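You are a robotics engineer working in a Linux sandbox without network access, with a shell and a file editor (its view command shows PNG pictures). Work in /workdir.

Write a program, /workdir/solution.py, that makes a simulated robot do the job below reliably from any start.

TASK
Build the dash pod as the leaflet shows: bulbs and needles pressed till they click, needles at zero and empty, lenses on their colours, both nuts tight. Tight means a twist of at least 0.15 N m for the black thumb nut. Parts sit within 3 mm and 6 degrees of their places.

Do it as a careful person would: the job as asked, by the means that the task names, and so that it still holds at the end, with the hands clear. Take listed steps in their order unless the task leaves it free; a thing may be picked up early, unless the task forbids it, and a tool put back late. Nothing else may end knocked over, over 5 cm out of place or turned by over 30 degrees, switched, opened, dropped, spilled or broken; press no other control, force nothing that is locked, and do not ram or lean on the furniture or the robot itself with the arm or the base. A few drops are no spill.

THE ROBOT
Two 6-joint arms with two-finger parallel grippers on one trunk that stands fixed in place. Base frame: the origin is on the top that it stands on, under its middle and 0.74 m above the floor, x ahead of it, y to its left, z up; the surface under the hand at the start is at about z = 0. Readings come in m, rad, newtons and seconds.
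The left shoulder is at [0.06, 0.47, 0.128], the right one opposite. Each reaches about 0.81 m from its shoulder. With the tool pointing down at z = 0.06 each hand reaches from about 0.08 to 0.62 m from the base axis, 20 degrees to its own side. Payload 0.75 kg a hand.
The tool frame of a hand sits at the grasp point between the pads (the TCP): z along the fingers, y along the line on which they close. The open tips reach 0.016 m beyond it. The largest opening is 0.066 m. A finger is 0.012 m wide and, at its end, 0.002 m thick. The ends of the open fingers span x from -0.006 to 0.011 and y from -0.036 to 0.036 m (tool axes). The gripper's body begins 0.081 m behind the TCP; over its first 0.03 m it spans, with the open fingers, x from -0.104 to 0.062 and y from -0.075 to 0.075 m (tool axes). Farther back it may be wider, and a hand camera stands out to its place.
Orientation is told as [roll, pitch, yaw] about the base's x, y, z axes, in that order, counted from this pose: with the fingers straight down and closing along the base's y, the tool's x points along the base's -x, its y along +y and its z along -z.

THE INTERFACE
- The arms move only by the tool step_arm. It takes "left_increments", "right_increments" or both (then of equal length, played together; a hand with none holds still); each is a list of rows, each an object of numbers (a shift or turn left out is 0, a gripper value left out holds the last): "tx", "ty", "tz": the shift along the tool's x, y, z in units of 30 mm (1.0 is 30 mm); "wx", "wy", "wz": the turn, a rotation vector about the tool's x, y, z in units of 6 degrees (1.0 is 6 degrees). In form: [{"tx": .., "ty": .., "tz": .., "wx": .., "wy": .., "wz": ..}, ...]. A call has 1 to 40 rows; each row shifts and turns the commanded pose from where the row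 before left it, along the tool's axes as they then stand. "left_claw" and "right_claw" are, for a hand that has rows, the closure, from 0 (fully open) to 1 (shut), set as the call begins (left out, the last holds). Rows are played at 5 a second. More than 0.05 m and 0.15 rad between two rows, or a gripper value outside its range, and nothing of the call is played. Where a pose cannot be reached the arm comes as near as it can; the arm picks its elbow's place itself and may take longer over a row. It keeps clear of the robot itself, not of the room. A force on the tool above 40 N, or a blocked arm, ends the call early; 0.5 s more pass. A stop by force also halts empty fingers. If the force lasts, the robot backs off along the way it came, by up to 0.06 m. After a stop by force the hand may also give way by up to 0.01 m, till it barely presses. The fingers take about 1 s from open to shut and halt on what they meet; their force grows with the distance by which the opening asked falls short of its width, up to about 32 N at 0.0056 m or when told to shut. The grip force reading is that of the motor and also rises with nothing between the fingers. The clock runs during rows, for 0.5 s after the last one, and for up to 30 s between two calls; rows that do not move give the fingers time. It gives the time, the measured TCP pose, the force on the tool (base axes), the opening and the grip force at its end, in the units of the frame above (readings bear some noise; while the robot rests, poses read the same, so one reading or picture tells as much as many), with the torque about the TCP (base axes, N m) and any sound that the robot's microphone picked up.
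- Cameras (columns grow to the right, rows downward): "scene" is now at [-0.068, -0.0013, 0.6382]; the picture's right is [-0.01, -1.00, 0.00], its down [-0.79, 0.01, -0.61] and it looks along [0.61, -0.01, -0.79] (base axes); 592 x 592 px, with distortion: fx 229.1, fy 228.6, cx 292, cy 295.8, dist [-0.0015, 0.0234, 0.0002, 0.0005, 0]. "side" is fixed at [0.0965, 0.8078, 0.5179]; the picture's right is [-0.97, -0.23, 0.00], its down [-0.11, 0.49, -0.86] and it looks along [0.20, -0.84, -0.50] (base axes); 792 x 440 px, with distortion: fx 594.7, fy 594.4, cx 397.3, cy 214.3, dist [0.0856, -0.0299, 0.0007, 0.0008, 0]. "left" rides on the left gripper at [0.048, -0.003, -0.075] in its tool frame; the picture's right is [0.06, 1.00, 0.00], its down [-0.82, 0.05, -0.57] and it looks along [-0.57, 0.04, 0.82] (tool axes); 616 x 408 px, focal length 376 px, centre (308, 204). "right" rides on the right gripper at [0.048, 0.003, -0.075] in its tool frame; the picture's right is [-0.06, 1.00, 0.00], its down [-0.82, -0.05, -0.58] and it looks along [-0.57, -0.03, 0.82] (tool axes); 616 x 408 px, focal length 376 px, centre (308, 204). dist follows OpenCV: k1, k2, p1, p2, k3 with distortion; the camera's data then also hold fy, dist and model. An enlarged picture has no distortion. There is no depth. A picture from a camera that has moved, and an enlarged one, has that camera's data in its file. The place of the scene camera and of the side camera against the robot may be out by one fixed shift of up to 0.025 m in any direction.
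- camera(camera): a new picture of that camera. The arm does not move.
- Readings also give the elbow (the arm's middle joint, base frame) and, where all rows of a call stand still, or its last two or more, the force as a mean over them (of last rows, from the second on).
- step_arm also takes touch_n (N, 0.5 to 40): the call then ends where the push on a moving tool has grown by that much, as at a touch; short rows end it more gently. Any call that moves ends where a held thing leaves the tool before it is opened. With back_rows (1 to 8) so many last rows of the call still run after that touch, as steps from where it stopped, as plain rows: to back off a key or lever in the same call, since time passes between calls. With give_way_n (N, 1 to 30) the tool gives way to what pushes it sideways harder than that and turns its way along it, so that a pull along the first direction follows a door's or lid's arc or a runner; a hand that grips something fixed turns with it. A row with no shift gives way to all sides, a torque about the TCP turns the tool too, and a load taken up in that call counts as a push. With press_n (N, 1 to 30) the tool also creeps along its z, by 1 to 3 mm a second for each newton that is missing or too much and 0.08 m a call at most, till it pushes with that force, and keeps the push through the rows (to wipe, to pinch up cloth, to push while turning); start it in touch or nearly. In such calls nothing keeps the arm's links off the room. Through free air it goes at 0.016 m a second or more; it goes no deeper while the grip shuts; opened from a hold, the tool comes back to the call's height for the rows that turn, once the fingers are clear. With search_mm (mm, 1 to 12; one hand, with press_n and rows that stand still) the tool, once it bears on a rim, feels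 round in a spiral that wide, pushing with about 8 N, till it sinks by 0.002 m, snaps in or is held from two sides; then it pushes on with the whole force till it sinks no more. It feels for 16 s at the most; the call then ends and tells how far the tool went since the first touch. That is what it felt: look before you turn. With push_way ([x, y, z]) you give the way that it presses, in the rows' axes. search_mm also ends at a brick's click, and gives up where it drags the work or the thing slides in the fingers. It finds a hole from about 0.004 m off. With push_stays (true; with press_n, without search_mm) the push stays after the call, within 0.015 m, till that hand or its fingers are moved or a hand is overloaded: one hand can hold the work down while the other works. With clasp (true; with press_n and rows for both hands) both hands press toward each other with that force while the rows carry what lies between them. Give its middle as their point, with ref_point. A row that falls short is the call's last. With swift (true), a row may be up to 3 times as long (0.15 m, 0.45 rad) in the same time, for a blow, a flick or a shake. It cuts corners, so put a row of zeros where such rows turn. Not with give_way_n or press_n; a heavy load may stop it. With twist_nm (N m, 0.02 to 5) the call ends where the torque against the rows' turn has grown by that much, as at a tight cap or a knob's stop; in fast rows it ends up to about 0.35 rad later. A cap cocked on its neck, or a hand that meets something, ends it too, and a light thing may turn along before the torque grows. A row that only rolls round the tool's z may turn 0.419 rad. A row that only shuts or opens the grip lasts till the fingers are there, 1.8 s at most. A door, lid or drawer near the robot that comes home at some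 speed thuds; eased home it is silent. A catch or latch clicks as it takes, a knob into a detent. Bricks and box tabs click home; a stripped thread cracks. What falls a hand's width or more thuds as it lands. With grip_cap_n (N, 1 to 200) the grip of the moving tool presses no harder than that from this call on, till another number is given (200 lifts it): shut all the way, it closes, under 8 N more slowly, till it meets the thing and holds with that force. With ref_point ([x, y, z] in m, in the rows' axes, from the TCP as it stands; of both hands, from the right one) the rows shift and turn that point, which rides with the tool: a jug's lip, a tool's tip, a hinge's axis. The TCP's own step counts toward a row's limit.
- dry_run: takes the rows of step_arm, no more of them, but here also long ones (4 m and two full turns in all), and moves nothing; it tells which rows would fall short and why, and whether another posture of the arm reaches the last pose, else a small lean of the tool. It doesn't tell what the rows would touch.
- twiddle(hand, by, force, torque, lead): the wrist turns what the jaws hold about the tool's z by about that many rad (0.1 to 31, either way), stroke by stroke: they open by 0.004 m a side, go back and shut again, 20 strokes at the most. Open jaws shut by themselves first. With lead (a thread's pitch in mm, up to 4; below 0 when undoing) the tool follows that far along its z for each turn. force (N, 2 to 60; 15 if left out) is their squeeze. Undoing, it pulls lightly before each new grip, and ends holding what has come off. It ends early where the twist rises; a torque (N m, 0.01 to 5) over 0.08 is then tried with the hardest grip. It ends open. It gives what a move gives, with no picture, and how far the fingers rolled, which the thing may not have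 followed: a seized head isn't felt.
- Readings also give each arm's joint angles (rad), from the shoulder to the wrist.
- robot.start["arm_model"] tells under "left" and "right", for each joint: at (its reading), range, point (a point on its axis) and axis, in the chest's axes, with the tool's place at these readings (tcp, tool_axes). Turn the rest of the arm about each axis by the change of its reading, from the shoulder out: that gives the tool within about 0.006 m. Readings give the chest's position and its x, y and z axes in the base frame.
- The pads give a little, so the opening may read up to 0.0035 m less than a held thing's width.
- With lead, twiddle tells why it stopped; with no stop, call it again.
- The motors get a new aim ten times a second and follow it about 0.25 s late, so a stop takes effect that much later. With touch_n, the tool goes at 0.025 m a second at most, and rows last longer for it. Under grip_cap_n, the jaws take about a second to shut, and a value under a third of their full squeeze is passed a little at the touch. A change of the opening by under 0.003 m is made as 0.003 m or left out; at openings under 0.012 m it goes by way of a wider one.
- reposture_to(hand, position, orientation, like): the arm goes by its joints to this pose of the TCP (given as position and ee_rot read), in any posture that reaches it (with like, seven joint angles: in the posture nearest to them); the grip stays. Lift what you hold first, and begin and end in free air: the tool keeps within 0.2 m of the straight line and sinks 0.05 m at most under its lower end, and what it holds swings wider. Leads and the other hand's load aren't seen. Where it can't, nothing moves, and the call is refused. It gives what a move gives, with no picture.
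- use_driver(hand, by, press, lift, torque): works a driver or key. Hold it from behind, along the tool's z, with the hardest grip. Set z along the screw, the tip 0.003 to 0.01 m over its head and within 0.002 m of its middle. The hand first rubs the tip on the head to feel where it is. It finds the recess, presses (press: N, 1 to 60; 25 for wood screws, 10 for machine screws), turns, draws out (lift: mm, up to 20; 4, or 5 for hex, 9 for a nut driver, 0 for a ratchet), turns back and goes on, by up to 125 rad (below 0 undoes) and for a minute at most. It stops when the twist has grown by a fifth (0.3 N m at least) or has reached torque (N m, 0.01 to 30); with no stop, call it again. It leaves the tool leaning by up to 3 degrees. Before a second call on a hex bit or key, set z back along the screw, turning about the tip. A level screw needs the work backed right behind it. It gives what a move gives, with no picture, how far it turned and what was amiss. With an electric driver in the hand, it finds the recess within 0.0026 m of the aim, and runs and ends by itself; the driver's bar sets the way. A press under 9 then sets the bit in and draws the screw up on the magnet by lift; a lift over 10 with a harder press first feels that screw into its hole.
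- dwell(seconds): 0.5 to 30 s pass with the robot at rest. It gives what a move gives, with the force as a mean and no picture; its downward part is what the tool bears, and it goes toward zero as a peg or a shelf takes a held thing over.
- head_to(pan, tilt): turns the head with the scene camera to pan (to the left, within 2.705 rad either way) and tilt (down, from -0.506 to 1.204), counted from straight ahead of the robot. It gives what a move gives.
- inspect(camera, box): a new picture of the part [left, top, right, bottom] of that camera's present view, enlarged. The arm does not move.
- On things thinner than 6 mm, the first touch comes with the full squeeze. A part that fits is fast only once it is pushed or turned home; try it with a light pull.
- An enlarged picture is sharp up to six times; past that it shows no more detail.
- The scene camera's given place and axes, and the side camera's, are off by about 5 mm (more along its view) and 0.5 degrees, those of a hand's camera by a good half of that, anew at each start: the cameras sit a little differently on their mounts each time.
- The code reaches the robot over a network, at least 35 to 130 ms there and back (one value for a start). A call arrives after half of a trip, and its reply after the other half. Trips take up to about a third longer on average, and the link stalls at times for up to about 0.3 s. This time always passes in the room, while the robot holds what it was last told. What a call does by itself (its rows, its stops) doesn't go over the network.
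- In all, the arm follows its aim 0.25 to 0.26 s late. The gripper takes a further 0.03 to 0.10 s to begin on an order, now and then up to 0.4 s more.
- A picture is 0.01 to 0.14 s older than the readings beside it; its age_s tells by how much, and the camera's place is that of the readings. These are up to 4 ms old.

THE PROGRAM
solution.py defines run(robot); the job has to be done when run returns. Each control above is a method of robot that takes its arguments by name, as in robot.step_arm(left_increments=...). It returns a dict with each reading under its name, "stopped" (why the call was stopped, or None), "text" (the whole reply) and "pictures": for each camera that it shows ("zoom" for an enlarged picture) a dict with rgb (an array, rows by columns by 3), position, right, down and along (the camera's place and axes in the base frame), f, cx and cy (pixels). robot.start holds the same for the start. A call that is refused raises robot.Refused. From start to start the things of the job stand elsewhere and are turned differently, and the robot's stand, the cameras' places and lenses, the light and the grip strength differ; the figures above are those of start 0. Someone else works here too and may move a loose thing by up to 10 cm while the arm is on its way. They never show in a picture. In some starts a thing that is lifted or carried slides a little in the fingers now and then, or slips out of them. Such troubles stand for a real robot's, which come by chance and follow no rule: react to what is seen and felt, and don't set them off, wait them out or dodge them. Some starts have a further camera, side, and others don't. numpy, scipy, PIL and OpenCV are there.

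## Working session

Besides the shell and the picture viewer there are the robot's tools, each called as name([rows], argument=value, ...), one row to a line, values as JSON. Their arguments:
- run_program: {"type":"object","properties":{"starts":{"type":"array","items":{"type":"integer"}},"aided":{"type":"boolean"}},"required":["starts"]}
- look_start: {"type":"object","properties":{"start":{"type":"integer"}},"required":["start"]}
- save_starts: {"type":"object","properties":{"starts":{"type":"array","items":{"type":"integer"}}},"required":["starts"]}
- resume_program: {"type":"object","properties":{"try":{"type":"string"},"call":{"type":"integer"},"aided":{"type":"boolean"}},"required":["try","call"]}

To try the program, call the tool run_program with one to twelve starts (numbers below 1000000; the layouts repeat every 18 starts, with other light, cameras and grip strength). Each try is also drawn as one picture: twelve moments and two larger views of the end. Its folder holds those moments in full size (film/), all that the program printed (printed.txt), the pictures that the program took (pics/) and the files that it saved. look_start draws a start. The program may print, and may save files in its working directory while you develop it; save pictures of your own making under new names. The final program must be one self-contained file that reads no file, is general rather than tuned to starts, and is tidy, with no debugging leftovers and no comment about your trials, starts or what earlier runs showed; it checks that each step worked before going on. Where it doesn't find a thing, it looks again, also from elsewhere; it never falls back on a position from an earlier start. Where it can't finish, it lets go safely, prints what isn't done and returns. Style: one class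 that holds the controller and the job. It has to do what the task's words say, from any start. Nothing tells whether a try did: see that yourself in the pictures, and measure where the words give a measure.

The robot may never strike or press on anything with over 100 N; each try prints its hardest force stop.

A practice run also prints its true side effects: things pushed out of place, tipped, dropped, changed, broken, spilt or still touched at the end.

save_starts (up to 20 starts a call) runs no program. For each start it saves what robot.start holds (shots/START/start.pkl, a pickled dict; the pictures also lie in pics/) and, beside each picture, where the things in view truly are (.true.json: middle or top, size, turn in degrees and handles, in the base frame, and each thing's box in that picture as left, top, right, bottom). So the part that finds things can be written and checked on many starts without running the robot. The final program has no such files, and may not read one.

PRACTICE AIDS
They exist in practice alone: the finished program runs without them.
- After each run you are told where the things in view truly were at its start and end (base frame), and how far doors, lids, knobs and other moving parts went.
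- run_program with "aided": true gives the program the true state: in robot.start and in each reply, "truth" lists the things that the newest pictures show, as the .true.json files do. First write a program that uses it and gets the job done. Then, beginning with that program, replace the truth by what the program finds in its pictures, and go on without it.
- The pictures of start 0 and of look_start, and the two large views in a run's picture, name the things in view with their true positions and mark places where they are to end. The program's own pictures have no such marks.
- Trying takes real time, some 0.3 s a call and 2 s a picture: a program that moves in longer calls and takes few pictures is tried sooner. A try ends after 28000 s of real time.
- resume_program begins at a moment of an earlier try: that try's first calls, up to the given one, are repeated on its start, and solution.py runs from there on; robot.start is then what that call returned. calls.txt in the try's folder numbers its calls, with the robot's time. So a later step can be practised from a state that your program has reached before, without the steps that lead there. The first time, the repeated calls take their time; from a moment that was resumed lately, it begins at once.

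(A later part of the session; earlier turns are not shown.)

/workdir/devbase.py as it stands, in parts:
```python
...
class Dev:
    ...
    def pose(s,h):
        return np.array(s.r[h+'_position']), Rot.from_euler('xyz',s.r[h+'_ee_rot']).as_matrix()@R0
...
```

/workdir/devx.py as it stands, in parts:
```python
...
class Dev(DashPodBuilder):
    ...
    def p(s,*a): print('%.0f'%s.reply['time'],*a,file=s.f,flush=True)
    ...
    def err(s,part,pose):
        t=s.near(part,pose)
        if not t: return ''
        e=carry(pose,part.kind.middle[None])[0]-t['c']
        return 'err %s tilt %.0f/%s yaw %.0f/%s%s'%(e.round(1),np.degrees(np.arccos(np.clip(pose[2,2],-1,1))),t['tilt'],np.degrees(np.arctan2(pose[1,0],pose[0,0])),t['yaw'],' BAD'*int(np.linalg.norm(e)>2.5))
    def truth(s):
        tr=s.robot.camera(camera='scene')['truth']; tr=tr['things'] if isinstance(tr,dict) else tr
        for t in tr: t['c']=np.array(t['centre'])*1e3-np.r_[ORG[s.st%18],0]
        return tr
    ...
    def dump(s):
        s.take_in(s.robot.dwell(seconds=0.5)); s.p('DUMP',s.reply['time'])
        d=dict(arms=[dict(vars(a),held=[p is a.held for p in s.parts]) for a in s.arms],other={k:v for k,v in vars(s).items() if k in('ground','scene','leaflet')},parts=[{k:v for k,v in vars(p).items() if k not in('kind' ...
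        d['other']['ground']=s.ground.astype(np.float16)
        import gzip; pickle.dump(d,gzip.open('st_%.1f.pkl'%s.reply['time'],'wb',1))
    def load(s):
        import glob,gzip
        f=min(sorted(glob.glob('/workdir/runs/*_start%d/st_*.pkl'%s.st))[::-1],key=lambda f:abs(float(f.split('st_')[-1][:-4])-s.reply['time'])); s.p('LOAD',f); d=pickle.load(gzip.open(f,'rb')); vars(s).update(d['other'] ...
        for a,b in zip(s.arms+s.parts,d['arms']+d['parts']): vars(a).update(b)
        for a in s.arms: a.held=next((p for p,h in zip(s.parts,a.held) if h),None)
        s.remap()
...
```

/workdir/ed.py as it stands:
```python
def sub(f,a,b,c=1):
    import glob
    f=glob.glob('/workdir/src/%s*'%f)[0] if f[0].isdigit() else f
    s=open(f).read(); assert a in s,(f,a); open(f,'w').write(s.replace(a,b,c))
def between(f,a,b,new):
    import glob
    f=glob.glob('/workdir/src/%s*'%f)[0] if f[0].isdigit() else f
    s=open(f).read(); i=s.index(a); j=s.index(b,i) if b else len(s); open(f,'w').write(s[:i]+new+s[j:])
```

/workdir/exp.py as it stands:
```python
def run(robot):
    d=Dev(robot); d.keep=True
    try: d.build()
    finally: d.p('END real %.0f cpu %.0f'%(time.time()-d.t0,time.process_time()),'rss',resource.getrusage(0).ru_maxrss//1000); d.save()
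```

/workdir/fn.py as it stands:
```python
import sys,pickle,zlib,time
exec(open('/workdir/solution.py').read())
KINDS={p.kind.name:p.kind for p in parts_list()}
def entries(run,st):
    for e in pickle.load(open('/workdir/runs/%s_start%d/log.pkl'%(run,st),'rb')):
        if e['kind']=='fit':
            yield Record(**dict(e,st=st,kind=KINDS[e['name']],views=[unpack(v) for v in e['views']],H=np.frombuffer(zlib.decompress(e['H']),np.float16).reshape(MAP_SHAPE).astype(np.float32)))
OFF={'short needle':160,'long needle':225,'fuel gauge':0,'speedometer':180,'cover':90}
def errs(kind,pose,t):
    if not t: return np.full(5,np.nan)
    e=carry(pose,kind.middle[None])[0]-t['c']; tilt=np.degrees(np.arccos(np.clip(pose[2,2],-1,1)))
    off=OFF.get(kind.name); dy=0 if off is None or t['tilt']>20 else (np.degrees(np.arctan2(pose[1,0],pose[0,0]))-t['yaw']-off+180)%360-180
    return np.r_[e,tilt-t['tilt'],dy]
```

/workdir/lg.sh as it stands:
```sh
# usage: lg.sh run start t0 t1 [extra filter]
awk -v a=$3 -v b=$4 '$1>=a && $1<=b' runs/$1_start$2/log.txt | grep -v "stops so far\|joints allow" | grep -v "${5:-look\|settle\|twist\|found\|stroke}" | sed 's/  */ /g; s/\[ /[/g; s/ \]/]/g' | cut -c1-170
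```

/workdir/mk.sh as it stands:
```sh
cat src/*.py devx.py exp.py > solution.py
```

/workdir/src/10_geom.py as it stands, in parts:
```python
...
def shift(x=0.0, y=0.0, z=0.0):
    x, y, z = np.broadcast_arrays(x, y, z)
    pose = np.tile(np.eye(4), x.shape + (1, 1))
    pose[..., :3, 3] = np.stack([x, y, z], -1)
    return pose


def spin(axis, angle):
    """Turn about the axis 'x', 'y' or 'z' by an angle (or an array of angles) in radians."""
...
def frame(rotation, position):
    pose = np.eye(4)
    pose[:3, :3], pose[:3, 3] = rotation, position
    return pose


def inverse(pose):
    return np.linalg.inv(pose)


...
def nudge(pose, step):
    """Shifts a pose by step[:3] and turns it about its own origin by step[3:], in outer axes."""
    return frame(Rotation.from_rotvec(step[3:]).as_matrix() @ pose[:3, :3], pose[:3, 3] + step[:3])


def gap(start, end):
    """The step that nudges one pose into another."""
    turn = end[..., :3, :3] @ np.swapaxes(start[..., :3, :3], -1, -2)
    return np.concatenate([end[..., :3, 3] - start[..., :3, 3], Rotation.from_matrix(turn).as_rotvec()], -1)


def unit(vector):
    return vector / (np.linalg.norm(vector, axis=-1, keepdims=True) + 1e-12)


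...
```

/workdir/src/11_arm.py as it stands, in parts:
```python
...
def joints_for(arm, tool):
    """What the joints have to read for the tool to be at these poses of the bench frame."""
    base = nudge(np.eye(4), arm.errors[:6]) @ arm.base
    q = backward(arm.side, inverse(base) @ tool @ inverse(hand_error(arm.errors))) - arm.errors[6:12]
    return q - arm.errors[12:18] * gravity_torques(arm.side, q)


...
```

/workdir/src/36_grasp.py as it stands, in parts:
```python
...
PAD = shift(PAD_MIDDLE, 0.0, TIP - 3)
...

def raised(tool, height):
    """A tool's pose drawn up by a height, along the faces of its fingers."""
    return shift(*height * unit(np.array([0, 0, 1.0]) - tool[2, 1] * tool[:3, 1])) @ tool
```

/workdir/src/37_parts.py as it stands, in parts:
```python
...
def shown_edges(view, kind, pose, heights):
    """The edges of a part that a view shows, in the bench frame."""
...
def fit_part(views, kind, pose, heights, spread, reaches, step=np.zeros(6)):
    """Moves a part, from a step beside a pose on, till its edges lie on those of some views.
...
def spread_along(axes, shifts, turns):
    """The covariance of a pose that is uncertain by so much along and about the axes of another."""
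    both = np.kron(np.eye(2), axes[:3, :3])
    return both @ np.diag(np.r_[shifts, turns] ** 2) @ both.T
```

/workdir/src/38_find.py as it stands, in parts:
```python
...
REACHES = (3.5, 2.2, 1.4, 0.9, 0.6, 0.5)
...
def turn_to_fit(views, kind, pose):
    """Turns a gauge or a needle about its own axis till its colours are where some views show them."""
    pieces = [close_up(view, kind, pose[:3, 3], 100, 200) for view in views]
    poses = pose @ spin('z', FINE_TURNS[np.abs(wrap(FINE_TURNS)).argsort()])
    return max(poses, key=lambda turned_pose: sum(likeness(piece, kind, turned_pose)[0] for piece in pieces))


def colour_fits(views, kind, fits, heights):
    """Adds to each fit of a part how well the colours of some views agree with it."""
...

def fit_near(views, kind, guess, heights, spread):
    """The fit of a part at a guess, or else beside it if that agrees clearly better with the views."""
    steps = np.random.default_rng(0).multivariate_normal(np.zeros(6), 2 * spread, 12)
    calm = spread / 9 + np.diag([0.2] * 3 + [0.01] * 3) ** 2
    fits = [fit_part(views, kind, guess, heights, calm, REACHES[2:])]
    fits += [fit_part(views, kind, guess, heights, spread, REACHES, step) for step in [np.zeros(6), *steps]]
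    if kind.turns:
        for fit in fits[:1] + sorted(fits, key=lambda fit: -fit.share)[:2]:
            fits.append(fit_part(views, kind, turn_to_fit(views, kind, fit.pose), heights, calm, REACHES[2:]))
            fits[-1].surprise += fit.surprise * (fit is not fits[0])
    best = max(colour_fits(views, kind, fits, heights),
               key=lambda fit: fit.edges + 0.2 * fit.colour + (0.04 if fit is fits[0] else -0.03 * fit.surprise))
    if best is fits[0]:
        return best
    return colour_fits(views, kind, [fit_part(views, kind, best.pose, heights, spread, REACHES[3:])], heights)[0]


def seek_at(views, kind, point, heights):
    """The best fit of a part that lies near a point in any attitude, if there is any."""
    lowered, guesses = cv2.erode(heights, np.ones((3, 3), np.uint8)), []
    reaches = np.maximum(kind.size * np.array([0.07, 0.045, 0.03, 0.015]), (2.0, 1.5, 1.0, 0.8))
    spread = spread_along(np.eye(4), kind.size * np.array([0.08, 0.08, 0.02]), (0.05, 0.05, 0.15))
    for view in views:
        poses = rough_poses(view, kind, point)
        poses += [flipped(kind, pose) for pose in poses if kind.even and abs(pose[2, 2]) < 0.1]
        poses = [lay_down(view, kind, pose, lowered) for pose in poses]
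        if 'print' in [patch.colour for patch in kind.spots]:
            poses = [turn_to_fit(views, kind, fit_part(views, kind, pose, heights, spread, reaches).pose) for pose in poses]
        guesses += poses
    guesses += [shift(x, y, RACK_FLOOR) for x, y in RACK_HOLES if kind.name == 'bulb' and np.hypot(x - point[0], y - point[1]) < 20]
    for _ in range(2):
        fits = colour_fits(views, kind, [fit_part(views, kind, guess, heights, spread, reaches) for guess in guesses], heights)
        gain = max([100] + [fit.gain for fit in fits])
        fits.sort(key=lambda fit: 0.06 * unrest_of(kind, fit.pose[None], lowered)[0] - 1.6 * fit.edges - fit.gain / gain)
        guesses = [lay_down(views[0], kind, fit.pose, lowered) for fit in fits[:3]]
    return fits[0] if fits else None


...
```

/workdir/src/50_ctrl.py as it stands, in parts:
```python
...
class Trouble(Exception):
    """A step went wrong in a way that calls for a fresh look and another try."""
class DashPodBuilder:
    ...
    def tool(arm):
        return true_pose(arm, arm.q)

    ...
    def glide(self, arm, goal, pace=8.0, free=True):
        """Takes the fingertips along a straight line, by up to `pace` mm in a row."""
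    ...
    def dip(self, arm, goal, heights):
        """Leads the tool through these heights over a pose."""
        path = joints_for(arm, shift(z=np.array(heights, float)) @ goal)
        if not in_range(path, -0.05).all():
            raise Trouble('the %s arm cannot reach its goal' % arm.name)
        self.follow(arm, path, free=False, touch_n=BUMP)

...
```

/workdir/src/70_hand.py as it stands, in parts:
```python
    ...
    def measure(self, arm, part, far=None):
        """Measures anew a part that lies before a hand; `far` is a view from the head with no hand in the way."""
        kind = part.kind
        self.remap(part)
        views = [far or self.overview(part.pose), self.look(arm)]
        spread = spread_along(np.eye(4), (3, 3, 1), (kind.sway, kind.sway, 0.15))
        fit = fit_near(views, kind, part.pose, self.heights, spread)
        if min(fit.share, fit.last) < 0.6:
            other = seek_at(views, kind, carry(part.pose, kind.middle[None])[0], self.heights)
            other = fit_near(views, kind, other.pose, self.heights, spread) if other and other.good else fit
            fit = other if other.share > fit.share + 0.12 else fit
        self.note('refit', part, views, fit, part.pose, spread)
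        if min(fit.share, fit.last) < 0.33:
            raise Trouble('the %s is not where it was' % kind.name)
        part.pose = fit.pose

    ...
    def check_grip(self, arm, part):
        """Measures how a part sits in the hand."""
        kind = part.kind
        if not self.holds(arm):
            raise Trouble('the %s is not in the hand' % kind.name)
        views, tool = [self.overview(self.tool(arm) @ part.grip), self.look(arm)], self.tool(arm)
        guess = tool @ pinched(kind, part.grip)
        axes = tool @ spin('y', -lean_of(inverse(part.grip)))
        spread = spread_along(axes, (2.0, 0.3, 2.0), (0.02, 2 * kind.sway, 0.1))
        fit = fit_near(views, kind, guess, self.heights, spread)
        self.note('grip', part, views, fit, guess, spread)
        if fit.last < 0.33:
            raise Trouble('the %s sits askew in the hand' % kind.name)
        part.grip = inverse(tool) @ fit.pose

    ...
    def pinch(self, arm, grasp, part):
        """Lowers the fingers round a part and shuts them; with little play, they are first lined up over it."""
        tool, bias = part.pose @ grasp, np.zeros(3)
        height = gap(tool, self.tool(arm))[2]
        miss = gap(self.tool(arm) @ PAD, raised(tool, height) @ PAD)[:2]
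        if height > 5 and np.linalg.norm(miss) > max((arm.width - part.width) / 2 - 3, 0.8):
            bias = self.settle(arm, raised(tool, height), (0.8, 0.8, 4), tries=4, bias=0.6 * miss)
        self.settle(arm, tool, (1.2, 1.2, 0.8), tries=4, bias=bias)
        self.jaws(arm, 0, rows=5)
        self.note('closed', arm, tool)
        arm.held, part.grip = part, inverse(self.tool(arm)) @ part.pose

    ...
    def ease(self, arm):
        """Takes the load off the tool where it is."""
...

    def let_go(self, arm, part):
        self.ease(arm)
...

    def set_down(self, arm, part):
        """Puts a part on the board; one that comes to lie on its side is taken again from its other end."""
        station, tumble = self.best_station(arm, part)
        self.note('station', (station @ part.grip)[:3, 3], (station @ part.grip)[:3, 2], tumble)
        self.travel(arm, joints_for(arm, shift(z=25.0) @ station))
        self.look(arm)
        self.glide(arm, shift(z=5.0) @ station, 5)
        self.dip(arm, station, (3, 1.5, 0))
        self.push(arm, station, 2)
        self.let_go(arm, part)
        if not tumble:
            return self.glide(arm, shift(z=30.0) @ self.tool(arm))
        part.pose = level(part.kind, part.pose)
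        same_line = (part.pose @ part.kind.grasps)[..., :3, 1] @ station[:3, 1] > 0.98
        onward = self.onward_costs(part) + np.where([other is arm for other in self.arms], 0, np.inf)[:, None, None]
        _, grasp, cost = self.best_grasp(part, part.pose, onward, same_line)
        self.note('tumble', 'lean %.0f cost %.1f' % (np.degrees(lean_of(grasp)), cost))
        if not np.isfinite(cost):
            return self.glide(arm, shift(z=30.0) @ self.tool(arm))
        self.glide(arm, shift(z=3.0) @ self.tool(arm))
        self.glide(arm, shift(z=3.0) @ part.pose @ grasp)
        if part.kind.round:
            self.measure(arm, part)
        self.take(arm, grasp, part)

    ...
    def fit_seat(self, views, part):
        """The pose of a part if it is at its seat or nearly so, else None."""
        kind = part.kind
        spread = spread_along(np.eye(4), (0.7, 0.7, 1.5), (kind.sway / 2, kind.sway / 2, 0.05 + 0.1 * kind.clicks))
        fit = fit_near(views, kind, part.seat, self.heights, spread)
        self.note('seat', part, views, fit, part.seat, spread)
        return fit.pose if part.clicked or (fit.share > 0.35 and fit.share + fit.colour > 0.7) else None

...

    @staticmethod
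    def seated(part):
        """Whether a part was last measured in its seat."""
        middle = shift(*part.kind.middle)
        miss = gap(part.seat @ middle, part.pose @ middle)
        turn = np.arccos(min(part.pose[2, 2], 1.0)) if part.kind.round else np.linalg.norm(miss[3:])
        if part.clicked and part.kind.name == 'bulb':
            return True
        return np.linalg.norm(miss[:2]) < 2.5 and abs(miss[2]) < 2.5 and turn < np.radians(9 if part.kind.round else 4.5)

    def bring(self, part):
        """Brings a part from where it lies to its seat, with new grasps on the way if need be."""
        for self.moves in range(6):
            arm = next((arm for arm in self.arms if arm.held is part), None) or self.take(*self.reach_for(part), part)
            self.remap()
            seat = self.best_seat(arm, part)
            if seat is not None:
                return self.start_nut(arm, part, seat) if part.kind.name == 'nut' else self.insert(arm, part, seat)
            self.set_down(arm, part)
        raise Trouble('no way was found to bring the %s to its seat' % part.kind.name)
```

```bash
cd /workdir && cat > t.py <<'E'
from ed import *
between('36','def raised(',None,'''def raised(tool, height):
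    """A tool's pose drawn up by a height (or by many), along the faces of its fingers if they slant."""
    way = unit(np.array([0, 0, 1.0]) - (abs(tool[2, 1]) > 0.1) * tool[2, 1] * tool[:3, 1])
    return shift(*np.multiply.outer(way, height)) @ tool


''')
sub('50',"path = joints_for(arm, shift(z=np.array(heights, float)) @ goal)","path = joints_for(arm, raised(goal, np.array(heights, float)))")
sub('70',"height = gap(tool, self.tool(arm))[2]","height = gap(tool @ PAD, self.tool(arm) @ PAD)[2] / np.hypot(*tool[:2, 1])")
E
python t.py && sh mk.sh; grep -n "long needle" runs/031_start59/log.txt | grep -v found | head -1; awk '/===== long needle/{p=1} /===== cover/{p=0} p' runs/031_start59/log.txt | grep -v "look" | sed 's/  */ /g; s/\[ /[/g; s/ \]/]/g' | cut -c1-170; sh lg.sh 031 54 0 2000 | grep -B4 TROUBLE | cut -c1-160
```

```text
434:963 ===== long needle
963 ===== long needle
963 grasp long needle left lean -0 cost 3.9 
975 refit #120 long needle s0.70 l0.67 c0.94 [155, 178] moved [-0.2 0.2 -0.2 -0.6 -0.2 -0.4] at [-137. -125.9 11.8] err [1.2 -0.6 0.1] tilt 2/0 yaw -17/118.0
978 refit #121 long needle s0.67 l0.67 c0.89 [0, 179] moved [0.1 -0.1 -0. -0. 0.7 0.4] at [-137. -126. 11.9] err [1.3 -0.8 0.1] tilt 1/0 yaw -17/118.0
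980 settle [-2.93 -0.18 -0.78] [0. 0. 0.] [0.1 -1.9 3.]
982 settle [-2.19 -0.85 1.41] [-1.5 -0.11 -0.47] [-0.4 7.3 3.5]
984 settle [2.52 0.35 1.54] [-2.81 -0.62 0.38] [-1.9 15.2 1.6]
986 settle [-0.66 2.25 -1.17] [-1.31 -0.4 1.3] [-0.4 0.9 2.6]
988 closed [0.39 -2.25 1. 0.02 -1.2 -0.04] w 12.0 F [-0.16 -0.58 2.33]
990 grip #122 long needle s0.79 l0.79 c0.95 [0, 141] moved [-1.7 0.7 -1.3 -2.9 -8.7 1.8] at [-136.2 -128.6 37.6] err [-0.8 0.3 -1.7] tilt 11/1 yaw -15/120.0
997 grip #123 long needle s0.72 l0.76 c0.76 [48, 141] moved [0.1 -0. -0.1 -0.7 -0.8 -0.1] at [26.8 26.4 79.7] err [-0.2 -0.7 -1.6] tilt 2/11 yaw 135/-90.0
999 grip #124 long needle s0.78 l0.84 c0.76 [47, 141] moved [0.1 0. -0.1 0.1 0. -0.] at [26.2 26.2 65.2] err [0.3 0.1 -0.9] tilt 0/9 yaw 135/-90.0
1002 settle [-0.61 0.38 -1.68] [0. 0. 0.] [0.5 -0.8 2.6]
1004 settle [-1.43 1.05 -1.5] [-0.37 0.23 -1.01] [1.3 -1.3 3.1]
1005 settle [-0.14 -0.93 0.49] [-1.23 0.86 -1.9] [1.1 -1. 4.3]
1007 peck [-0.83 -0.51 -2.71 -0.07 0.61 0.04] [-1.23 0.86 -1.9] [0. 0. 0.] [-0.4 -0.2 3.4]
1007 grip #125 long needle s0.76 l0.82 c0.83 [48, 141] moved [0.1 0. -0.1 0.1 -0. -0.] at [26.7 26.6 52.5] err [-0.2 -0.5 -1.5] tilt 1/10 yaw 135/-91.0
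1011 pushed 3 [1.2 -0.15 1.46 0.07 -0.52 -0.12] w 12.0 F [2. -2.6 5.1]
1012 pushed 7 [0.96 -0.13 -0.94 0.03 -0.4 -0.18] w 12.0 F [0.2 -1.3 6.2]
1013 pushed 11 [0.9 -0.39 -1.67 0.06 -0.39 -0.14] w 12.0 F [2.4 -3.9 11.]
1024 seat #126 long needle s0.81 l0.73 c0.76 [178, 178] moved [0.5 0.8 1.4 0.4 -1.5 -3.] at [26.3 26.5 51.5] err [-1.4 1.7 0.4] tilt 2/0 yaw 132/-93.0
1035 settle [0.05 -1.15 1.26] [0. 0. 0.] [-0.4 1.7 3.]
1037 settle [-1.14 0.77 -0.83] [0.03 -0.69 0.76] [1.2 -1.8 3.9]
1039 settle [-0.56 0.34 1.07] [-0.65 -0.23 0.26] [1. 0. 4.1]
1042 REPLY {'heard': 'snap'}
1042 press 6 [0.41 -0.05 0.54 -0.05 -0.53 0.11] [-1.4 1. 14.6]
1051 seat #127 long needle s0.80 l0.76 c0.73 [178, 152] moved [0. 1.2 0.4 1.2 -0.7 -2.1] at [25.9 27.1 50.4] err [-1.9 1.1 0.4] tilt 1/0 yaw 133/-93.0
1051 DONE long needle [0.04 1.2 0.42 1.15 -0.72 -2.05] real 1190 cpu 76
522 pushed 3 [0.78 0.61 2.4 0.16 -0.29 0.05] w 10.2 F [-0.5 1.5 10.4]
524 pushed 7 [0.91 0.59 2.19 0.12 -0.29 0.06] w 10.2 F [-1.4 4.2 15.6]
525 pushed 11 [0.97 0.59 1.98 0.18 -0.22 0.09] w 10.2 F [0.6 -0.5 18.5]
538 seat #58 bulb s0.40 l0.30 c-0.48 [106, 102] moved [0. 0.1 0.1 0.2 0. 0.] at [-27. 51.1 27.1] err [-1. 0.1 0.3] tilt 0/87 yaw 0/101.0
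538 TROUBLE the bulb is not in its seat
538 seat #59 bulb s0.40 l0.40 c-0.22 [106] moved [0. 0. 0.1 0.1 0. 0.] at [-27. 51. 27.1] err [-1. 0. 0.3] tilt 0/87 yaw 0/101.0
538 ===== bulb
556 grasp bulb left lean 0 cost 8.3 ENDS
564 refit #72 bulb s0.33 l0.29 c0.18 [170, 203] moved [2.5 0.3 -0.2 0.2 2.2 -5.2] at [-38.8 53. 32.1] err [-0.6 1.3 -7.2] tilt 91/87 yaw -10/101.0 BAD
564 TROUBLE the bulb is not where it was
--
594 grasp bulb right lean -70 cost -28.0 
613 refit #86 bulb s0.37 l0.48 c0.67 [195, 187] moved [3.9 1.4 0.6 0.6 -2.6 -5.1] at [-37.4 53.4 32.9] err [0.8 1.9 -5.7] tilt 88/87 yaw -167/101.0 BAD
613 grasp bulb left lean -90 cost -54.8 
628 refit #87 bulb s0.45 l0.10 c0.52 [182, 187] moved [3.3 -1.2 -0.5 -179.3 0.8 -8.7] at [-34.1 51.2 32.1] err [4.1 0.6 -6.2] tilt 87/87 yaw 6/101.0 BAD
628 TROUBLE the bulb is not where it was
--
755 pushed 3 [2.83 -0.47 2.34 -0.02 -0.19 -0.23] w 10.2 F [7.4 12.3 2.8]
756 pushed 7 [3.47 -1.86 0.5 -0.38 -0.02 -0.12] w 10.2 F [-0.7 -3.5 12.3]
758 pushed 11 [4.45 -2.1 -1.07 -0.53 -0.05 -0.35] w 10.2 F [-4.4 -10.1 15.7]
771 seat #112 bulb s0.39 l0.33 c-0.39 [106, 105] moved [0. -0.1 -0. 0.2 0. 0.] at [-27. 50.9 27.] err [-1. -0.1 0.2] tilt 0/82 yaw 0/95.0
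771 TROUBLE the bulb is not in its seat
--
811 grip #128 bulb s0.22 l0.50 c0.47 [135, 64] moved [-0.1 0.1 0.4 0. 1.8 -0.4] at [-39.9 53.1 65.8] err [-6.7 -1.7 -7.4] tilt 86/82 yaw -169/97.0 BAD
811 station [95.71 309.96 17.84] [-0.75 -0.66 0.] True
828 tumble lean 90 cost 41.6
831 refit #129 bulb s0.69 l0.84 c0.68 [117, 146] moved [-7.6 -4.6 1.7 -133.7 -120.5 2.8] at [85.1 304.2 17.7] err [0.1 -0. -0.] tilt 89/90 yaw -138/-48.0
831 TROUBLE the left arm cannot reach its goal
```

```bash
cd /workdir && sh lg.sh 031 54 440 540 "look\|found" | cut -c1-160; sh lg.sh 031 54 690 772 "look\|found\|settle" | cut -c1-160
```

```text
440 refit #45 bulb s0.86 l0.89 c0.87 [213, 180] moved [0.2 0.2 -0.2 0.4 -0.3 -0.2] at [-133.2 146.9 17.6] err [0.3 0.2 -0.2] tilt 89/90 yaw -125/2.0
443 refit #46 bulb s0.86 l0.86 c0.89 [0, 175] moved [0.1 -0. 0. -0.2 0.1 -0.2] at [-133.2 146.9 17.7] err [0.4 0.2 -0.2] tilt 89/90 yaw -130/2.0
446 settle [-0.65 -0.22 -0.11] [0. 0. 0.] [1.7 -1.4 3.3]
447 closed [0.62 0.04 0.03 0.17 -0.38 0.33] w 9.9 F [0.15 -1.64 2.78]
449 grip #47 bulb s0.95 l0.95 c0.94 [0, 118] moved [0.1 0.1 0.1 0.1 -0.1 0.1] at [-131.9 147.6 49.2] err [-0.4 -0.1 0.4] tilt 89/90 yaw -147/-38.0
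449 station [-85.54 102.33 17.85] [-0.99 -0.14 0.] True
463 tumble lean 38 cost 5.8
469 refit #48 bulb s0.93 l0.93 c0.47 [0, 100] moved [-0.5 -2.1 -0.2 0.2 0.7 0.3] at [-85.8 100.2 17.9] err [-0.8 0.5 0.] tilt 89/90 yaw -17/-82.0
471 settle [-0.89 -1.72 0.5] [0. 0. 0.] [-1. 0.9 4.6]
473 settle [-0.68 -0.91 0.28] [-0.53 -1.03 0.3] [0.4 -0.7 3.2]
474 closed [0.97 0.12 -0.8 0.08 -0.4 0.23] w 10.2 F [-0.29 -2.27 4.15]
476 grip #49 bulb s1.00 l1.00 c0.62 [0, 38] moved [0. -0. -0.4 -0.1 0.6 -0.] at [-85.5 101. 44.8] err [-1.6 0.3 0.] tilt 89/90 yaw -16/-83.0
484 grip #50 bulb s0.88 l0.88 c0.89 [0, 29] moved [1.5 0. 0.2 0.1 -12.8 0.2] at [-22.7 51.6 57.2] err [1.6 0.6 1.1] tilt 13/1 yaw -180/168.0
486 grip #51 bulb s0.82 l0.82 c0.92 [0, 29] moved [0.3 -0. 0.4 -0. -2.8 0.] at [-25.8 50.5 42.2] err [1.5 0.5 1.4] tilt 3/14 yaw 180/167.0
488 settle [-0.89 -0.69 -1.09] [0. 0. 0.] [-0.2 -2.3 3.5]
490 settle [2.5 0.55 0.24] [-0.53 -0.41 -0.66] [0.8 -1.7 3.3]
492 settle [-0.55 1.57 -0.79] [0.97 -0.08 -0.51] [0.7 -1.2 3.1]
494 peck [-2.55 0.64 -7.18 0.3 0.8 0.14] [0.64 0.86 -0.99] [0. 0. 0.] [0.8 -0.9 9.4]
496 grip #52 bulb s0.92 l0.92 c0.93 [0, 29] moved [0. -0. 0. 0. 0.1 0.] at [-27.5 52.8 41.9] err [1.5 -0.2 1.1] tilt 0/17 yaw 180/167.0
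498 peck [-1.91 -0.21 -7.23 0.29 0.69 0.21] [-0.36 1.24 -0.99] [0. 0. 0.] [0.3 0. 8.6]
500 grip #53 bulb s0.93 l0.93 c0.91 [0, 29] moved [0. -0. 0. -0. -0. -0.] at [-26.3 52.1 40.2] err [1.7 0.1 1.4] tilt 0/18 yaw -180/167.0
503 peck [-0.76 -0.04 -7.74 0.42 0.62 0.14] [-1.36 1.12 -0.99] [0. 0. 0.] [0.3 -0.7 9.7]
504 grip #54 bulb s0.93 l0.93 c0.92 [0, 29] moved [0. -0. 0. -0. 0. 0.] at [-28.7 52.1 40.7] err [2.2 0. 0.9] tilt 0/18 yaw -180/167.0
507 peck [-0.79 0.43 -7.76 0.22 0.86 0.13] [-1.82 1.09 -0.99] [0. 0. 0.] [-0.3 -1.8 12.3]
508 grip #55 bulb s0.94 l0.94 c0.92 [0, 29] moved [0. 0. 0. -0. -0. -0.] at [-28.8 52.4 42.9] err [2.1 0.4 0.1] tilt 0/19 yaw 180/166.0
511 peck [1.87 -1.13 -8.32 -0.02 0.77 -0.17] [-2.29 1.35 -0.99] [-1.27 -0.59 0.] [-2.9 2. 14.6]
512 grip #56 bulb s1.00 l1.00 c0.96 [0, 29] moved [0.2 -0. 0.2 0. -0.3 -0.] at [-30.8 51.4 40.] err [2.1 0.3 1.2] tilt 0/22 yaw -180/165.0
515 peck [0.7 -2.18 -7.78 -0.69 0.21 -0.01] [-1.93 0.35 -0.99] [1.27 0.59 0.] [-4.1 5.2 14.3]
516 grip #57 bulb s0.92 l0.92 c0.72 [0, 52] moved [1.8 -0.2 -1.5 -0. -16.9 -0.] at [-23.8 51. 39.3] err [4.6 -0. -0.] tilt 17/27 yaw -180/164.0 BAD
520 peck [-1.2 0.39 -2.4 -0.39 0.13 -0.31] [-0.93 -0.61 -0.99] [0.51 -1.09 0.] [-0.2 0.4 2.2]
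522 pushed 3 [0.78 0.61 2.4 0.16 -0.29 0.05] w 10.2 F [-0.5 1.5 10.4]
524 pushed 7 [0.91 0.59 2.19 0.12 -0.29 0.06] w 10.2 F [-1.4 4.2 15.6]
525 pushed 11 [0.97 0.59 1.98 0.18 -0.22 0.09] w 10.2 F [0.6 -0.5 18.5]
538 seat #58 bulb s0.40 l0.30 c-0.48 [106, 102] moved [0. 0.1 0.1 0.2 0. 0.] at [-27. 51.1 27.1] err [-1. 0.1 0.3] tilt 0/87 yaw 0/101.0
538 TROUBLE the bulb is not in its seat
538 seat #59 bulb s0.40 l0.40 c-0.22 [106] moved [0. 0. 0.1 0.1 0. 0.] at [-27. 51. 27.1] err [-1. 0. 0.3] tilt 0/87 yaw 0/101.0
538 ===== bulb
700 tumble lean 70 cost 42.2
702 refit #104 bulb s0.62 l0.79 c0.59 [106, 122] moved [5. -2.9 0.6 1.2 1.2 1.1] at [-93.4 -73.7 16.6] err [-0.3 1.4 -1.7] tilt 91/90 yaw -40/36.0
706 closed [-1.14 -0.09 0.01 0.1 0.01 0.18] w 10.2 F [1. 1.3 3.94]
708 grip #105 bulb s0.75 l0.82 c0.74 [57, 68] moved [0.5 -0.6 1.3 -0.4 -0.7 -0.6] at [-92.9 -76.1 46.3] err [0.1 -0.1 0.3] tilt 90/90 yaw 72/35.0
708 station [-95.58 -88.07 17.85] [0.61 -0.79 -0.] True
718 tumble lean 45 cost 7.0
721 refit #106 bulb s0.86 l0.86 c0.33 [188, 107] moved [0.1 -0.1 0.1 -0.1 -0. -0.5] at [-96.5 -88.8 17.6] err [-0.3 0.4 -0.4] tilt 90/90 yaw 123/37.0
726 closed [0.04 0.63 -0.28 0.27 0.36 -0.32] w 10.2 F [-0.28 -0.28 3.82]
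727 grip #107 bulb s0.83 l0.92 c0.53 [139, 36] moved [0.2 -0.2 0.2 -0.1 -0.1 0.] at [-97.7 -89.2 48.6] err [-0.5 -0. -0.3] tilt 90/90 yaw 62/37.0
733 grip #108 bulb s0.87 l0.87 c0.80 [0, 25] moved [1.5 0.1 1.6 -0. -16.5 0.4] at [-21.5 53.1 57.5] err [1. 0.2 1.1] tilt 17/1 yaw -180/101.0
736 grip #109 bulb s0.76 l0.76 c0.81 [0, 39] moved [1.2 0.1 -0.2 -0.1 -12.2 -0.4] at [-21.9 52. 42.9] err [2.4 0.1 0.8] tilt 13/16 yaw 180/101.0 BAD
744 peck [0.96 -1.37 -5.87 0.47 0.54 -0.2] [-1.69 0.96 0.97] [0. 0. 0.] [2. 5.8 8.6]
745 grip #110 bulb s0.68 l0.68 c0.86 [0, 39] moved [0.1 0. 0.1 -0.1 1.4 -0.] at [-29.4 49.9 37.1] err [2.9 0. -0.7] tilt 1/33 yaw -180/101.0 BAD
748 peck [1.02 -0.16 -5.89 0.55 0.22 0.04] [-1.11 0.14 0.97] [0. 0. 0.] [0.6 1.3 5.8]
749 grip #111 bulb s0.90 l0.90 c0.60 [0, 58] moved [1.7 0.1 0.4 -0.1 -17.5 0.2] at [-23.2 50.8 40.2] err [5.1 -0. 0.9] tilt 18/32 yaw -180/101.0 BAD
753 peck [-2.53 1.99 -3.31 0.55 -0.08 0.43] [-0.5 0.05 0.97] [0. 0. 0.] [-5.5 -13.2 0.6]
755 pushed 3 [2.83 -0.47 2.34 -0.02 -0.19 -0.23] w 10.2 F [7.4 12.3 2.8]
756 pushed 7 [3.47 -1.86 0.5 -0.38 -0.02 -0.12] w 10.2 F [-0.7 -3.5 12.3]
758 pushed 11 [4.45 -2.1 -1.07 -0.53 -0.05 -0.35] w 10.2 F [-4.4 -10.1 15.7]
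771 seat #112 bulb s0.39 l0.33 c-0.39 [106, 105] moved [0. -0.1 -0. 0.2 0. 0.] at [-27. 50.9 27.] err [-1. -0.1 0.2] tilt 0/82 yaw 0/95.0
771 TROUBLE the bulb is not in its seat
771 seat #113 bulb s0.43 l0.43 c-0.14 [106] moved [0. 0.1 0.1 0.1 0. 0.] at [-27. 51.1 27.1] err [-1. 0.1 0.3] tilt 0/82 yaw 0/95.0
771 ===== bulb
```

```bash
cd /workdir && cat > fn1.py <<'E'
from fn import *
out=[]
dice=np.random.default_rng(0)
def cands(e,guess,spread):
    k=e.kind; views=e.views
    steps = np.random.default_rng(0).multivariate_normal(np.zeros(6), 2 * spread, 12)
    calm = spread / 9 + np.diag([0.2] * 3 + [0.01] * 3) ** 2
    fits = [fit_part(views, k, guess, e.H, calm, REACHES[2:]), fit_part(views, k, guess, e.H, calm/4, REACHES[3:])]
    fits += [fit_part(views, k, guess, e.H, spread, REACHES, step) for step in [np.zeros(6), *steps]]
    colour_fits(views,k,fits,e.H)
    for f in fits: f.err=errs(k,f.pose,e.truth); f.err[:3]-=f.pose[:3,:3]@np.array({'long needle':(1.3,.1,.2),'short needle':(.7,-1.55,.1)}.get(e.name,(0,0,0))); f.mv=gap(guess@shift(*k.middle),f.pose@shift(*k.middle))
    return fits
for st in map(int,sys.argv[2:]):
    for e in entries(sys.argv[1],st):
        if not e.truth or e.tag!='grip': continue
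        k=e.kind; M=shift(*k.middle)
        w,V=np.linalg.eigh(e.spread[:3,:3]); y=V[:,0]; z=e.old[:3,2]-y*(y@e.old[:3,2]); z=unit(z) if np.linalg.norm(z)>.3 else V[:,1]; axes=frame(np.c_[np.cross(y,z),y,z],np.zeros(3))
        d=Record(st=st,n=e.n,name=e.name,c=cands(e,e.old,e.spread),e0=errs(k,e.old,e.truth),head=len(shown_edges(e.views[0],k,e.old,e.H)),view=np.degrees(np.arccos(unit(e.views[1].pose[:3,3]-e.old[:3,3])@e.old[:3,2])))
        s=unit(dice.normal(size=3)); d.step=step=np.r_[axes[:3,:3]@(3*s[0],0,3*s[1]),axes[:3,:3]@(0,3*k.sway*s[2],0)]
        d.p=cands(e,nudge(e.old@M,step)@inverse(M),e.spread); out.append(d)
pickle.dump(out,open('tmp/fn_%s.pkl'%sys.argv[2],'wb'))
E
(python fn1.py 031 54 57 64 & python fn1.py 031 55 59 65; wait)
cat > fn2.py <<'E'
from fn import *
D=sum((pickle.load(open('tmp/fn_%d.pkl'%s,'rb')) for s in (54,55)),[])
def bad(e): return np.linalg.norm(e[:2])>1.8 or abs(e[2])>2.2 or abs(e[3])>6
R=lambda e:' '.join('%.0f'%x for x in e[:4])
best=lambda c:max(c[2:],key=lambda f:f.edges+.2*f.colour-.03*f.surprise)
G=[d for d in D if not bad(d.e0) or 'needle' in d.name and abs(d.e0[3])<4]
print(len(D),len(G))
for d in G:
    b=best(d.c); c=d.c[0]
    if b.edges+.2*b.colour-.03*b.surprise>c.edges+.2*c.colour+.04: print(d.st,d.n,d.name[:6],'view %.0f head %d'%(d.view,d.head),'| calm',R(c.err),'%.2f %.2f c%.2f'%(c.share,c.last,c.colour),'vcalm %.2f'%d.c[1].share,'| best',R(b.err),'%.2f c%.2f u%.1f'%(b.share,b.colour,b.surprise),'BAD'*int(bad(b.err)))
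print('plain calm share',np.percentile([d.c[0].share for d in G],[0,2,10,50]),'ratio',np.percentile([d.c[0].share/best(d.c).share for d in G],[0,2,10,50]),'vcalm ratio',np.percentile([d.c[1].share/best(d.c).share for d in G],[0,2,10,50]))
for g in('bulb','lens','needle','nut','gauge'):
    S=[d for d in G if g in d.name]
    print(g,len(S),'slid ratio',np.percentile([d.p[0].share/best(d.p).share for d in S],[10,50,75,90,100]),'vcalm',np.percentile([d.p[1].share/best(d.p).share for d in S],[10,50,75,90,100]),'best bad',sum(bad(best(d.p).err) for d in S),'calm bad',sum(bad(d.p[0].err) for d in S), 'head',np.mean([d.head>30 for d in S]).round(2))
E
python fn2.py
```

```text
249 217
54 50 bulb view 12 head 0 | calm 0 1 1 -0 0.69 0.69 c0.71 vcalm 0.69 | best 1 1 1 10 0.89 c0.89 u1.2 BAD
54 105 bulb view 41 head 66 | calm -1 1 -1 1 0.56 0.79 c0.71 vcalm 0.56 | best 0 -0 0 0 0.74 c0.73 u0.8 
54 108 bulb view 17 head 0 | calm -0 0 -0 -1 0.72 0.72 c0.53 vcalm 0.71 | best 1 0 1 15 0.88 c0.80 u1.7 BAD
54 214 cover view 27 head 479 | calm 1 0 -0 0 0.55 0.64 c0.67 vcalm 0.53 | best 1 -0 -1 0 0.62 c0.67 u1.1 
57 55 bulb view 70 head 0 | calm 0 0 -0 1 0.51 0.51 c-0.20 vcalm 0.50 | best -0 0 -0 4 0.63 c-0.18 u0.7 
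55 86 fuel g view 50 head 32 | calm -0 0 0 -0 0.51 0.50 c0.78 vcalm 0.51 | best 0 -1 0 0 0.69 c0.80 u0.7 
59 35 bulb view 10 head 0 | calm -0 0 0 1 0.48 0.48 c0.70 vcalm 0.51 | best 1 0 0 9 0.78 c0.86 u0.9 BAD
59 122 long n view 26 head 0 | calm -0 0 -1 1 0.61 0.61 c0.88 vcalm 0.55 | best -2 0 -2 10 0.78 c0.95 u1.4 BAD
59 131 cover view 41 head 485 | calm -0 1 0 0 0.46 0.49 c0.44 vcalm 0.42 | best -0 1 0 0 0.60 c0.46 u0.9 
plain calm share [0.43 0.47 0.55 0.72] ratio [0.61 0.78 0.93 0.99] vcalm ratio [0.65 0.71 0.9  0.99]
bulb 94 slid ratio [0.22 0.47 0.66 0.85 1.04] vcalm [0.14 0.34 0.53 0.75 0.99] best bad 23 calm bad 87 head 0.43
lens 42 slid ratio [0.11 0.39 0.44 0.56 0.69] vcalm [0.06 0.19 0.31 0.46 0.62] best bad 0 calm bad 38 head 0.31
needle 23 slid ratio [0.19 0.52 0.62 0.66 0.75] vcalm [0.04 0.37 0.53 0.62 0.67] best bad 3 calm bad 21 head 0.35
nut 21 slid ratio [0.09 0.24 0.65 0.88 0.9 ] vcalm [0.07 0.16 0.32 0.59 0.85] best bad 0 calm bad 14 head 0.43
gauge 14 slid ratio [0.21 0.4  0.47 0.51 0.61] vcalm [0.18 0.31 0.39 0.45 0.6 ] best bad 0 calm bad 13 head 1.0
```

```bash
cd /workdir && cat > t.py <<'E'
from ed import *
between('38','def fit_near','def seek_at','''def fit_near(views, kind, guess, heights, spread, doubt):
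    """The fit of a part at a guess; or else beside it, if the guess meets less than the share `doubt` of what that does."""
    def best_of(fits):
        return max(colour_fits(views, kind, fits, heights), key=lambda fit: fit.edges + 0.2 * fit.colour - 0.03 * fit.surprise)

    def fit_from(pose):
        fits = [fit_part(views, kind, pose, heights, spread / 30 + np.diag([0.12] * 3 + [0.006] * 3) ** 2, REACHES[2:])]
        if kind.turns:
            loose = spread / 30 + spread_along(pose, (0.15, 0.15, 0.15), (0.006, 0.006, 0.05))
            fits += [fit_part(views, kind, start, heights, loose, REACHES[2:]) for start in (pose, turn_to_fit(views, kind, fits[0].pose))]
        return best_of(fits)

    steps = np.random.default_rng(0).multivariate_normal(np.zeros(6), 2 * spread, 12)
    moved = best_of([fit_part(views, kind, guess, heights, spread, REACHES, step) for step in [np.zeros(6), *steps]])
    calm, moved = fit_from(guess), fit_from(moved.pose)
    return calm if calm.share >= doubt * moved.share else moved


''')
sub('70',"fit = fit_near(views, kind, part.pose, self.heights, spread)","fit = fit_near(views, kind, part.pose, self.heights, spread, 0.97)")
sub('70',"fit_near(views, kind, other.pose, self.heights, spread) if","fit_near(views, kind, other.pose, self.heights, spread, 0.97) if")
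sub('70',"fit = fit_near(views, kind, part.seat, self.heights, spread)","fit = fit_near(views, kind, part.seat, self.heights, spread, 0.97)")
sub('70','''        fit = fit_near(views, kind, guess, self.heights, spread)
''','''        fit = fit_near(views, kind, guess, self.heights, spread, 0.65)
        for swing in (0.6, -0.6, 1.2, -1.2):
            if fit.last < 0.45 and kind.size < 40:
                other = fit_near(views, kind, tool @ PAD @ spin('y', swing) @ inverse(tool @ PAD) @ guess, self.heights, spread, 1.0)
                fit = other if other.last > 0.6 and other.good else fit
''')
sub('70','''        self.let_go(arm, part)
        self.glide(arm, shift(z=30.0) @ self.tool(arm), 6)
        part.clicked = 'snap' in self.heard
''','''        if not part.clicked:
            self.ease(arm)
            self.check_grip(arm, part)
            miss = gap(self.tool(arm) @ part.grip @ shift(*kind.middle), seat @ shift(*kind.middle))
            if np.linalg.norm(miss[:2]) > 3 or -miss[2] > kind.mouth - 1 or np.linalg.norm(miss[3:5]) > 0.3:
                raise Trouble('the %s has not gone into its seat' % kind.name)
        self.let_go(arm, part)
        self.glide(arm, shift(z=30.0) @ self.tool(arm), 6)
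        part.clicked = 'snap' in self.heard
''')
between('70','    @staticmethod\n    def seated','    def bring','''    @staticmethod
    def seated(part):
        """Whether a part was last measured in its seat."""
        kind, middle = part.kind, shift(*part.kind.middle)
        miss = gap(part.seat @ middle, part.pose @ middle)
        if part.clicked and not kind.turns:
            return True
        level_enough = part.pose[2, 2] > np.cos(np.radians(9 if kind.round else 6 if kind.clicks else 4.5))
        turned_right = kind.round or abs(miss[5]) < np.radians(3 if kind.clicks > part.clicked else 5)
        return np.linalg.norm(miss[:2]) < 2.5 and abs(miss[2]) < 2.5 and level_enough and turned_right

''')
E
python t.py && sh mk.sh && grep -n "clicked" src/75* src/80*
```

```text
src/75_nut.py:27:                arm.held, part.pose, part.clicked = None, shift(z=THREAD - PITCH) @ part.seat, True
src/80_job.py:11:        if not part.clicked and (part.pose is None or not self.seated(part)):
src/80_job.py:15:        if part.kind.clicks and not part.clicked and self.seated(part):
src/80_job.py:17:        if not (part.clicked if part.kind.clicks else self.seated(part)):
```

```bash
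cd /workdir && cat > t.py <<'E'
from ed import *
sub('70',"if part.clicked and not kind.turns:","if part.clicked and kind.name == 'bulb':")
E
python t.py && sh mk.sh && cat > t2.py <<'E'
from fn import *
OFFS={'long needle':(1.3,.1,.2),'short needle':(.7,-1.55,.1)}
def er(e,pose):
    x=errs(e.kind,pose,e.truth); x[:3]-=pose[:3,:3]@np.array(OFFS.get(e.name,(0,0,0))); return x
def bad(e): return np.linalg.norm(e[:2])>1.8 or abs(e[2])>2.2 or abs(e[3])>6 or abs(e[4])>3
R=lambda e:' '.join('%.0f'%x for x in e)
n=0
for st in map(int,sys.argv[2:]):
    for e in entries(sys.argv[1],st):
        if not e.truth: continue
        f=fit_near(e.views,e.kind,e.old,e.H,e.spread,.65 if e.tag=='grip' else .97); n+=1
        a,g=er(e,f.pose),er(e,e.old)
        if bad(a) and (not bad(g) or 'needle' in e.name) or (f.last<.36 and not bad(a)): print(st,e.n,e.tag,e.name[:6],e.truth['tilt'],'| guess',R(g),'| near',R(a),'%.2f %.2f %.2f'%(f.share,f.last,f.colour),flush=True)
print(n)
E
(python t2.py 029 64 66 > tmp/o1 & python t2.py 031 54 59 >tmp/o2; wait); cat tmp/o1 tmp/o2
```

```text
64 173 seat long n 180 | guess 117 72 38 -180 0 | near 116 68 39 -179 0 0.23 0.23 -0.96
64 196 seat long n 180 | guess 125 31 38 -180 0 | near 124 27 39 -179 0 0.19 0.19 -0.96
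64 205 seat long n 0 | guess 137 47 38 0 -77 | near 138 47 39 1 -70 0.21 0.21 -1.00
64 230 seat nut 0 | guess 1 -1 0 0 0 | near 0 -1 -0 0 0 0.53 0.35 0.33
66 56 grip bulb 0 | guess -0 1 0 0 0 | near 1 1 -0 9 0 0.94 0.94 0.87
66 92 grip fuel g 1 | guess -0 0 -0 -1 -0 | near -0 0 -0 -1 -3 0.68 0.68 0.79
66 133 seat nut 0 | guess 2 1 0 0 0 | near 1 1 -1 0 0 0.35 0.34 0.75
283
54 227 seat nut 0 | guess 1 0 0 0 0 | near 0 0 0 0 0 0.47 0.30 0.31
59 35 grip bulb 0 | guess -1 0 0 0 0 | near 1 0 0 9 0 0.75 0.75 0.86
59 115 grip short  0 | guess -0 1 -0 1 -0 | near -3 1 -0 1 45 0.63 0.63 -0.16
59 123 grip long n 11 | guess 1 -1 -2 -10 0 | near 1 -2 -2 -10 0 0.71 0.76 0.79
59 124 grip long n 9 | guess 1 -1 -1 -8 -0 | near 1 -1 -1 -8 -0 0.79 0.84 0.77
59 125 grip long n 10 | guess 1 -1 -2 -9 1 | near 1 -1 -2 -9 1 0.76 0.82 0.84
59 142 seat nut 0 | guess 0 -1 0 0 0 | near -0 -1 -0 0 0 0.48 0.27 0.27
289
```

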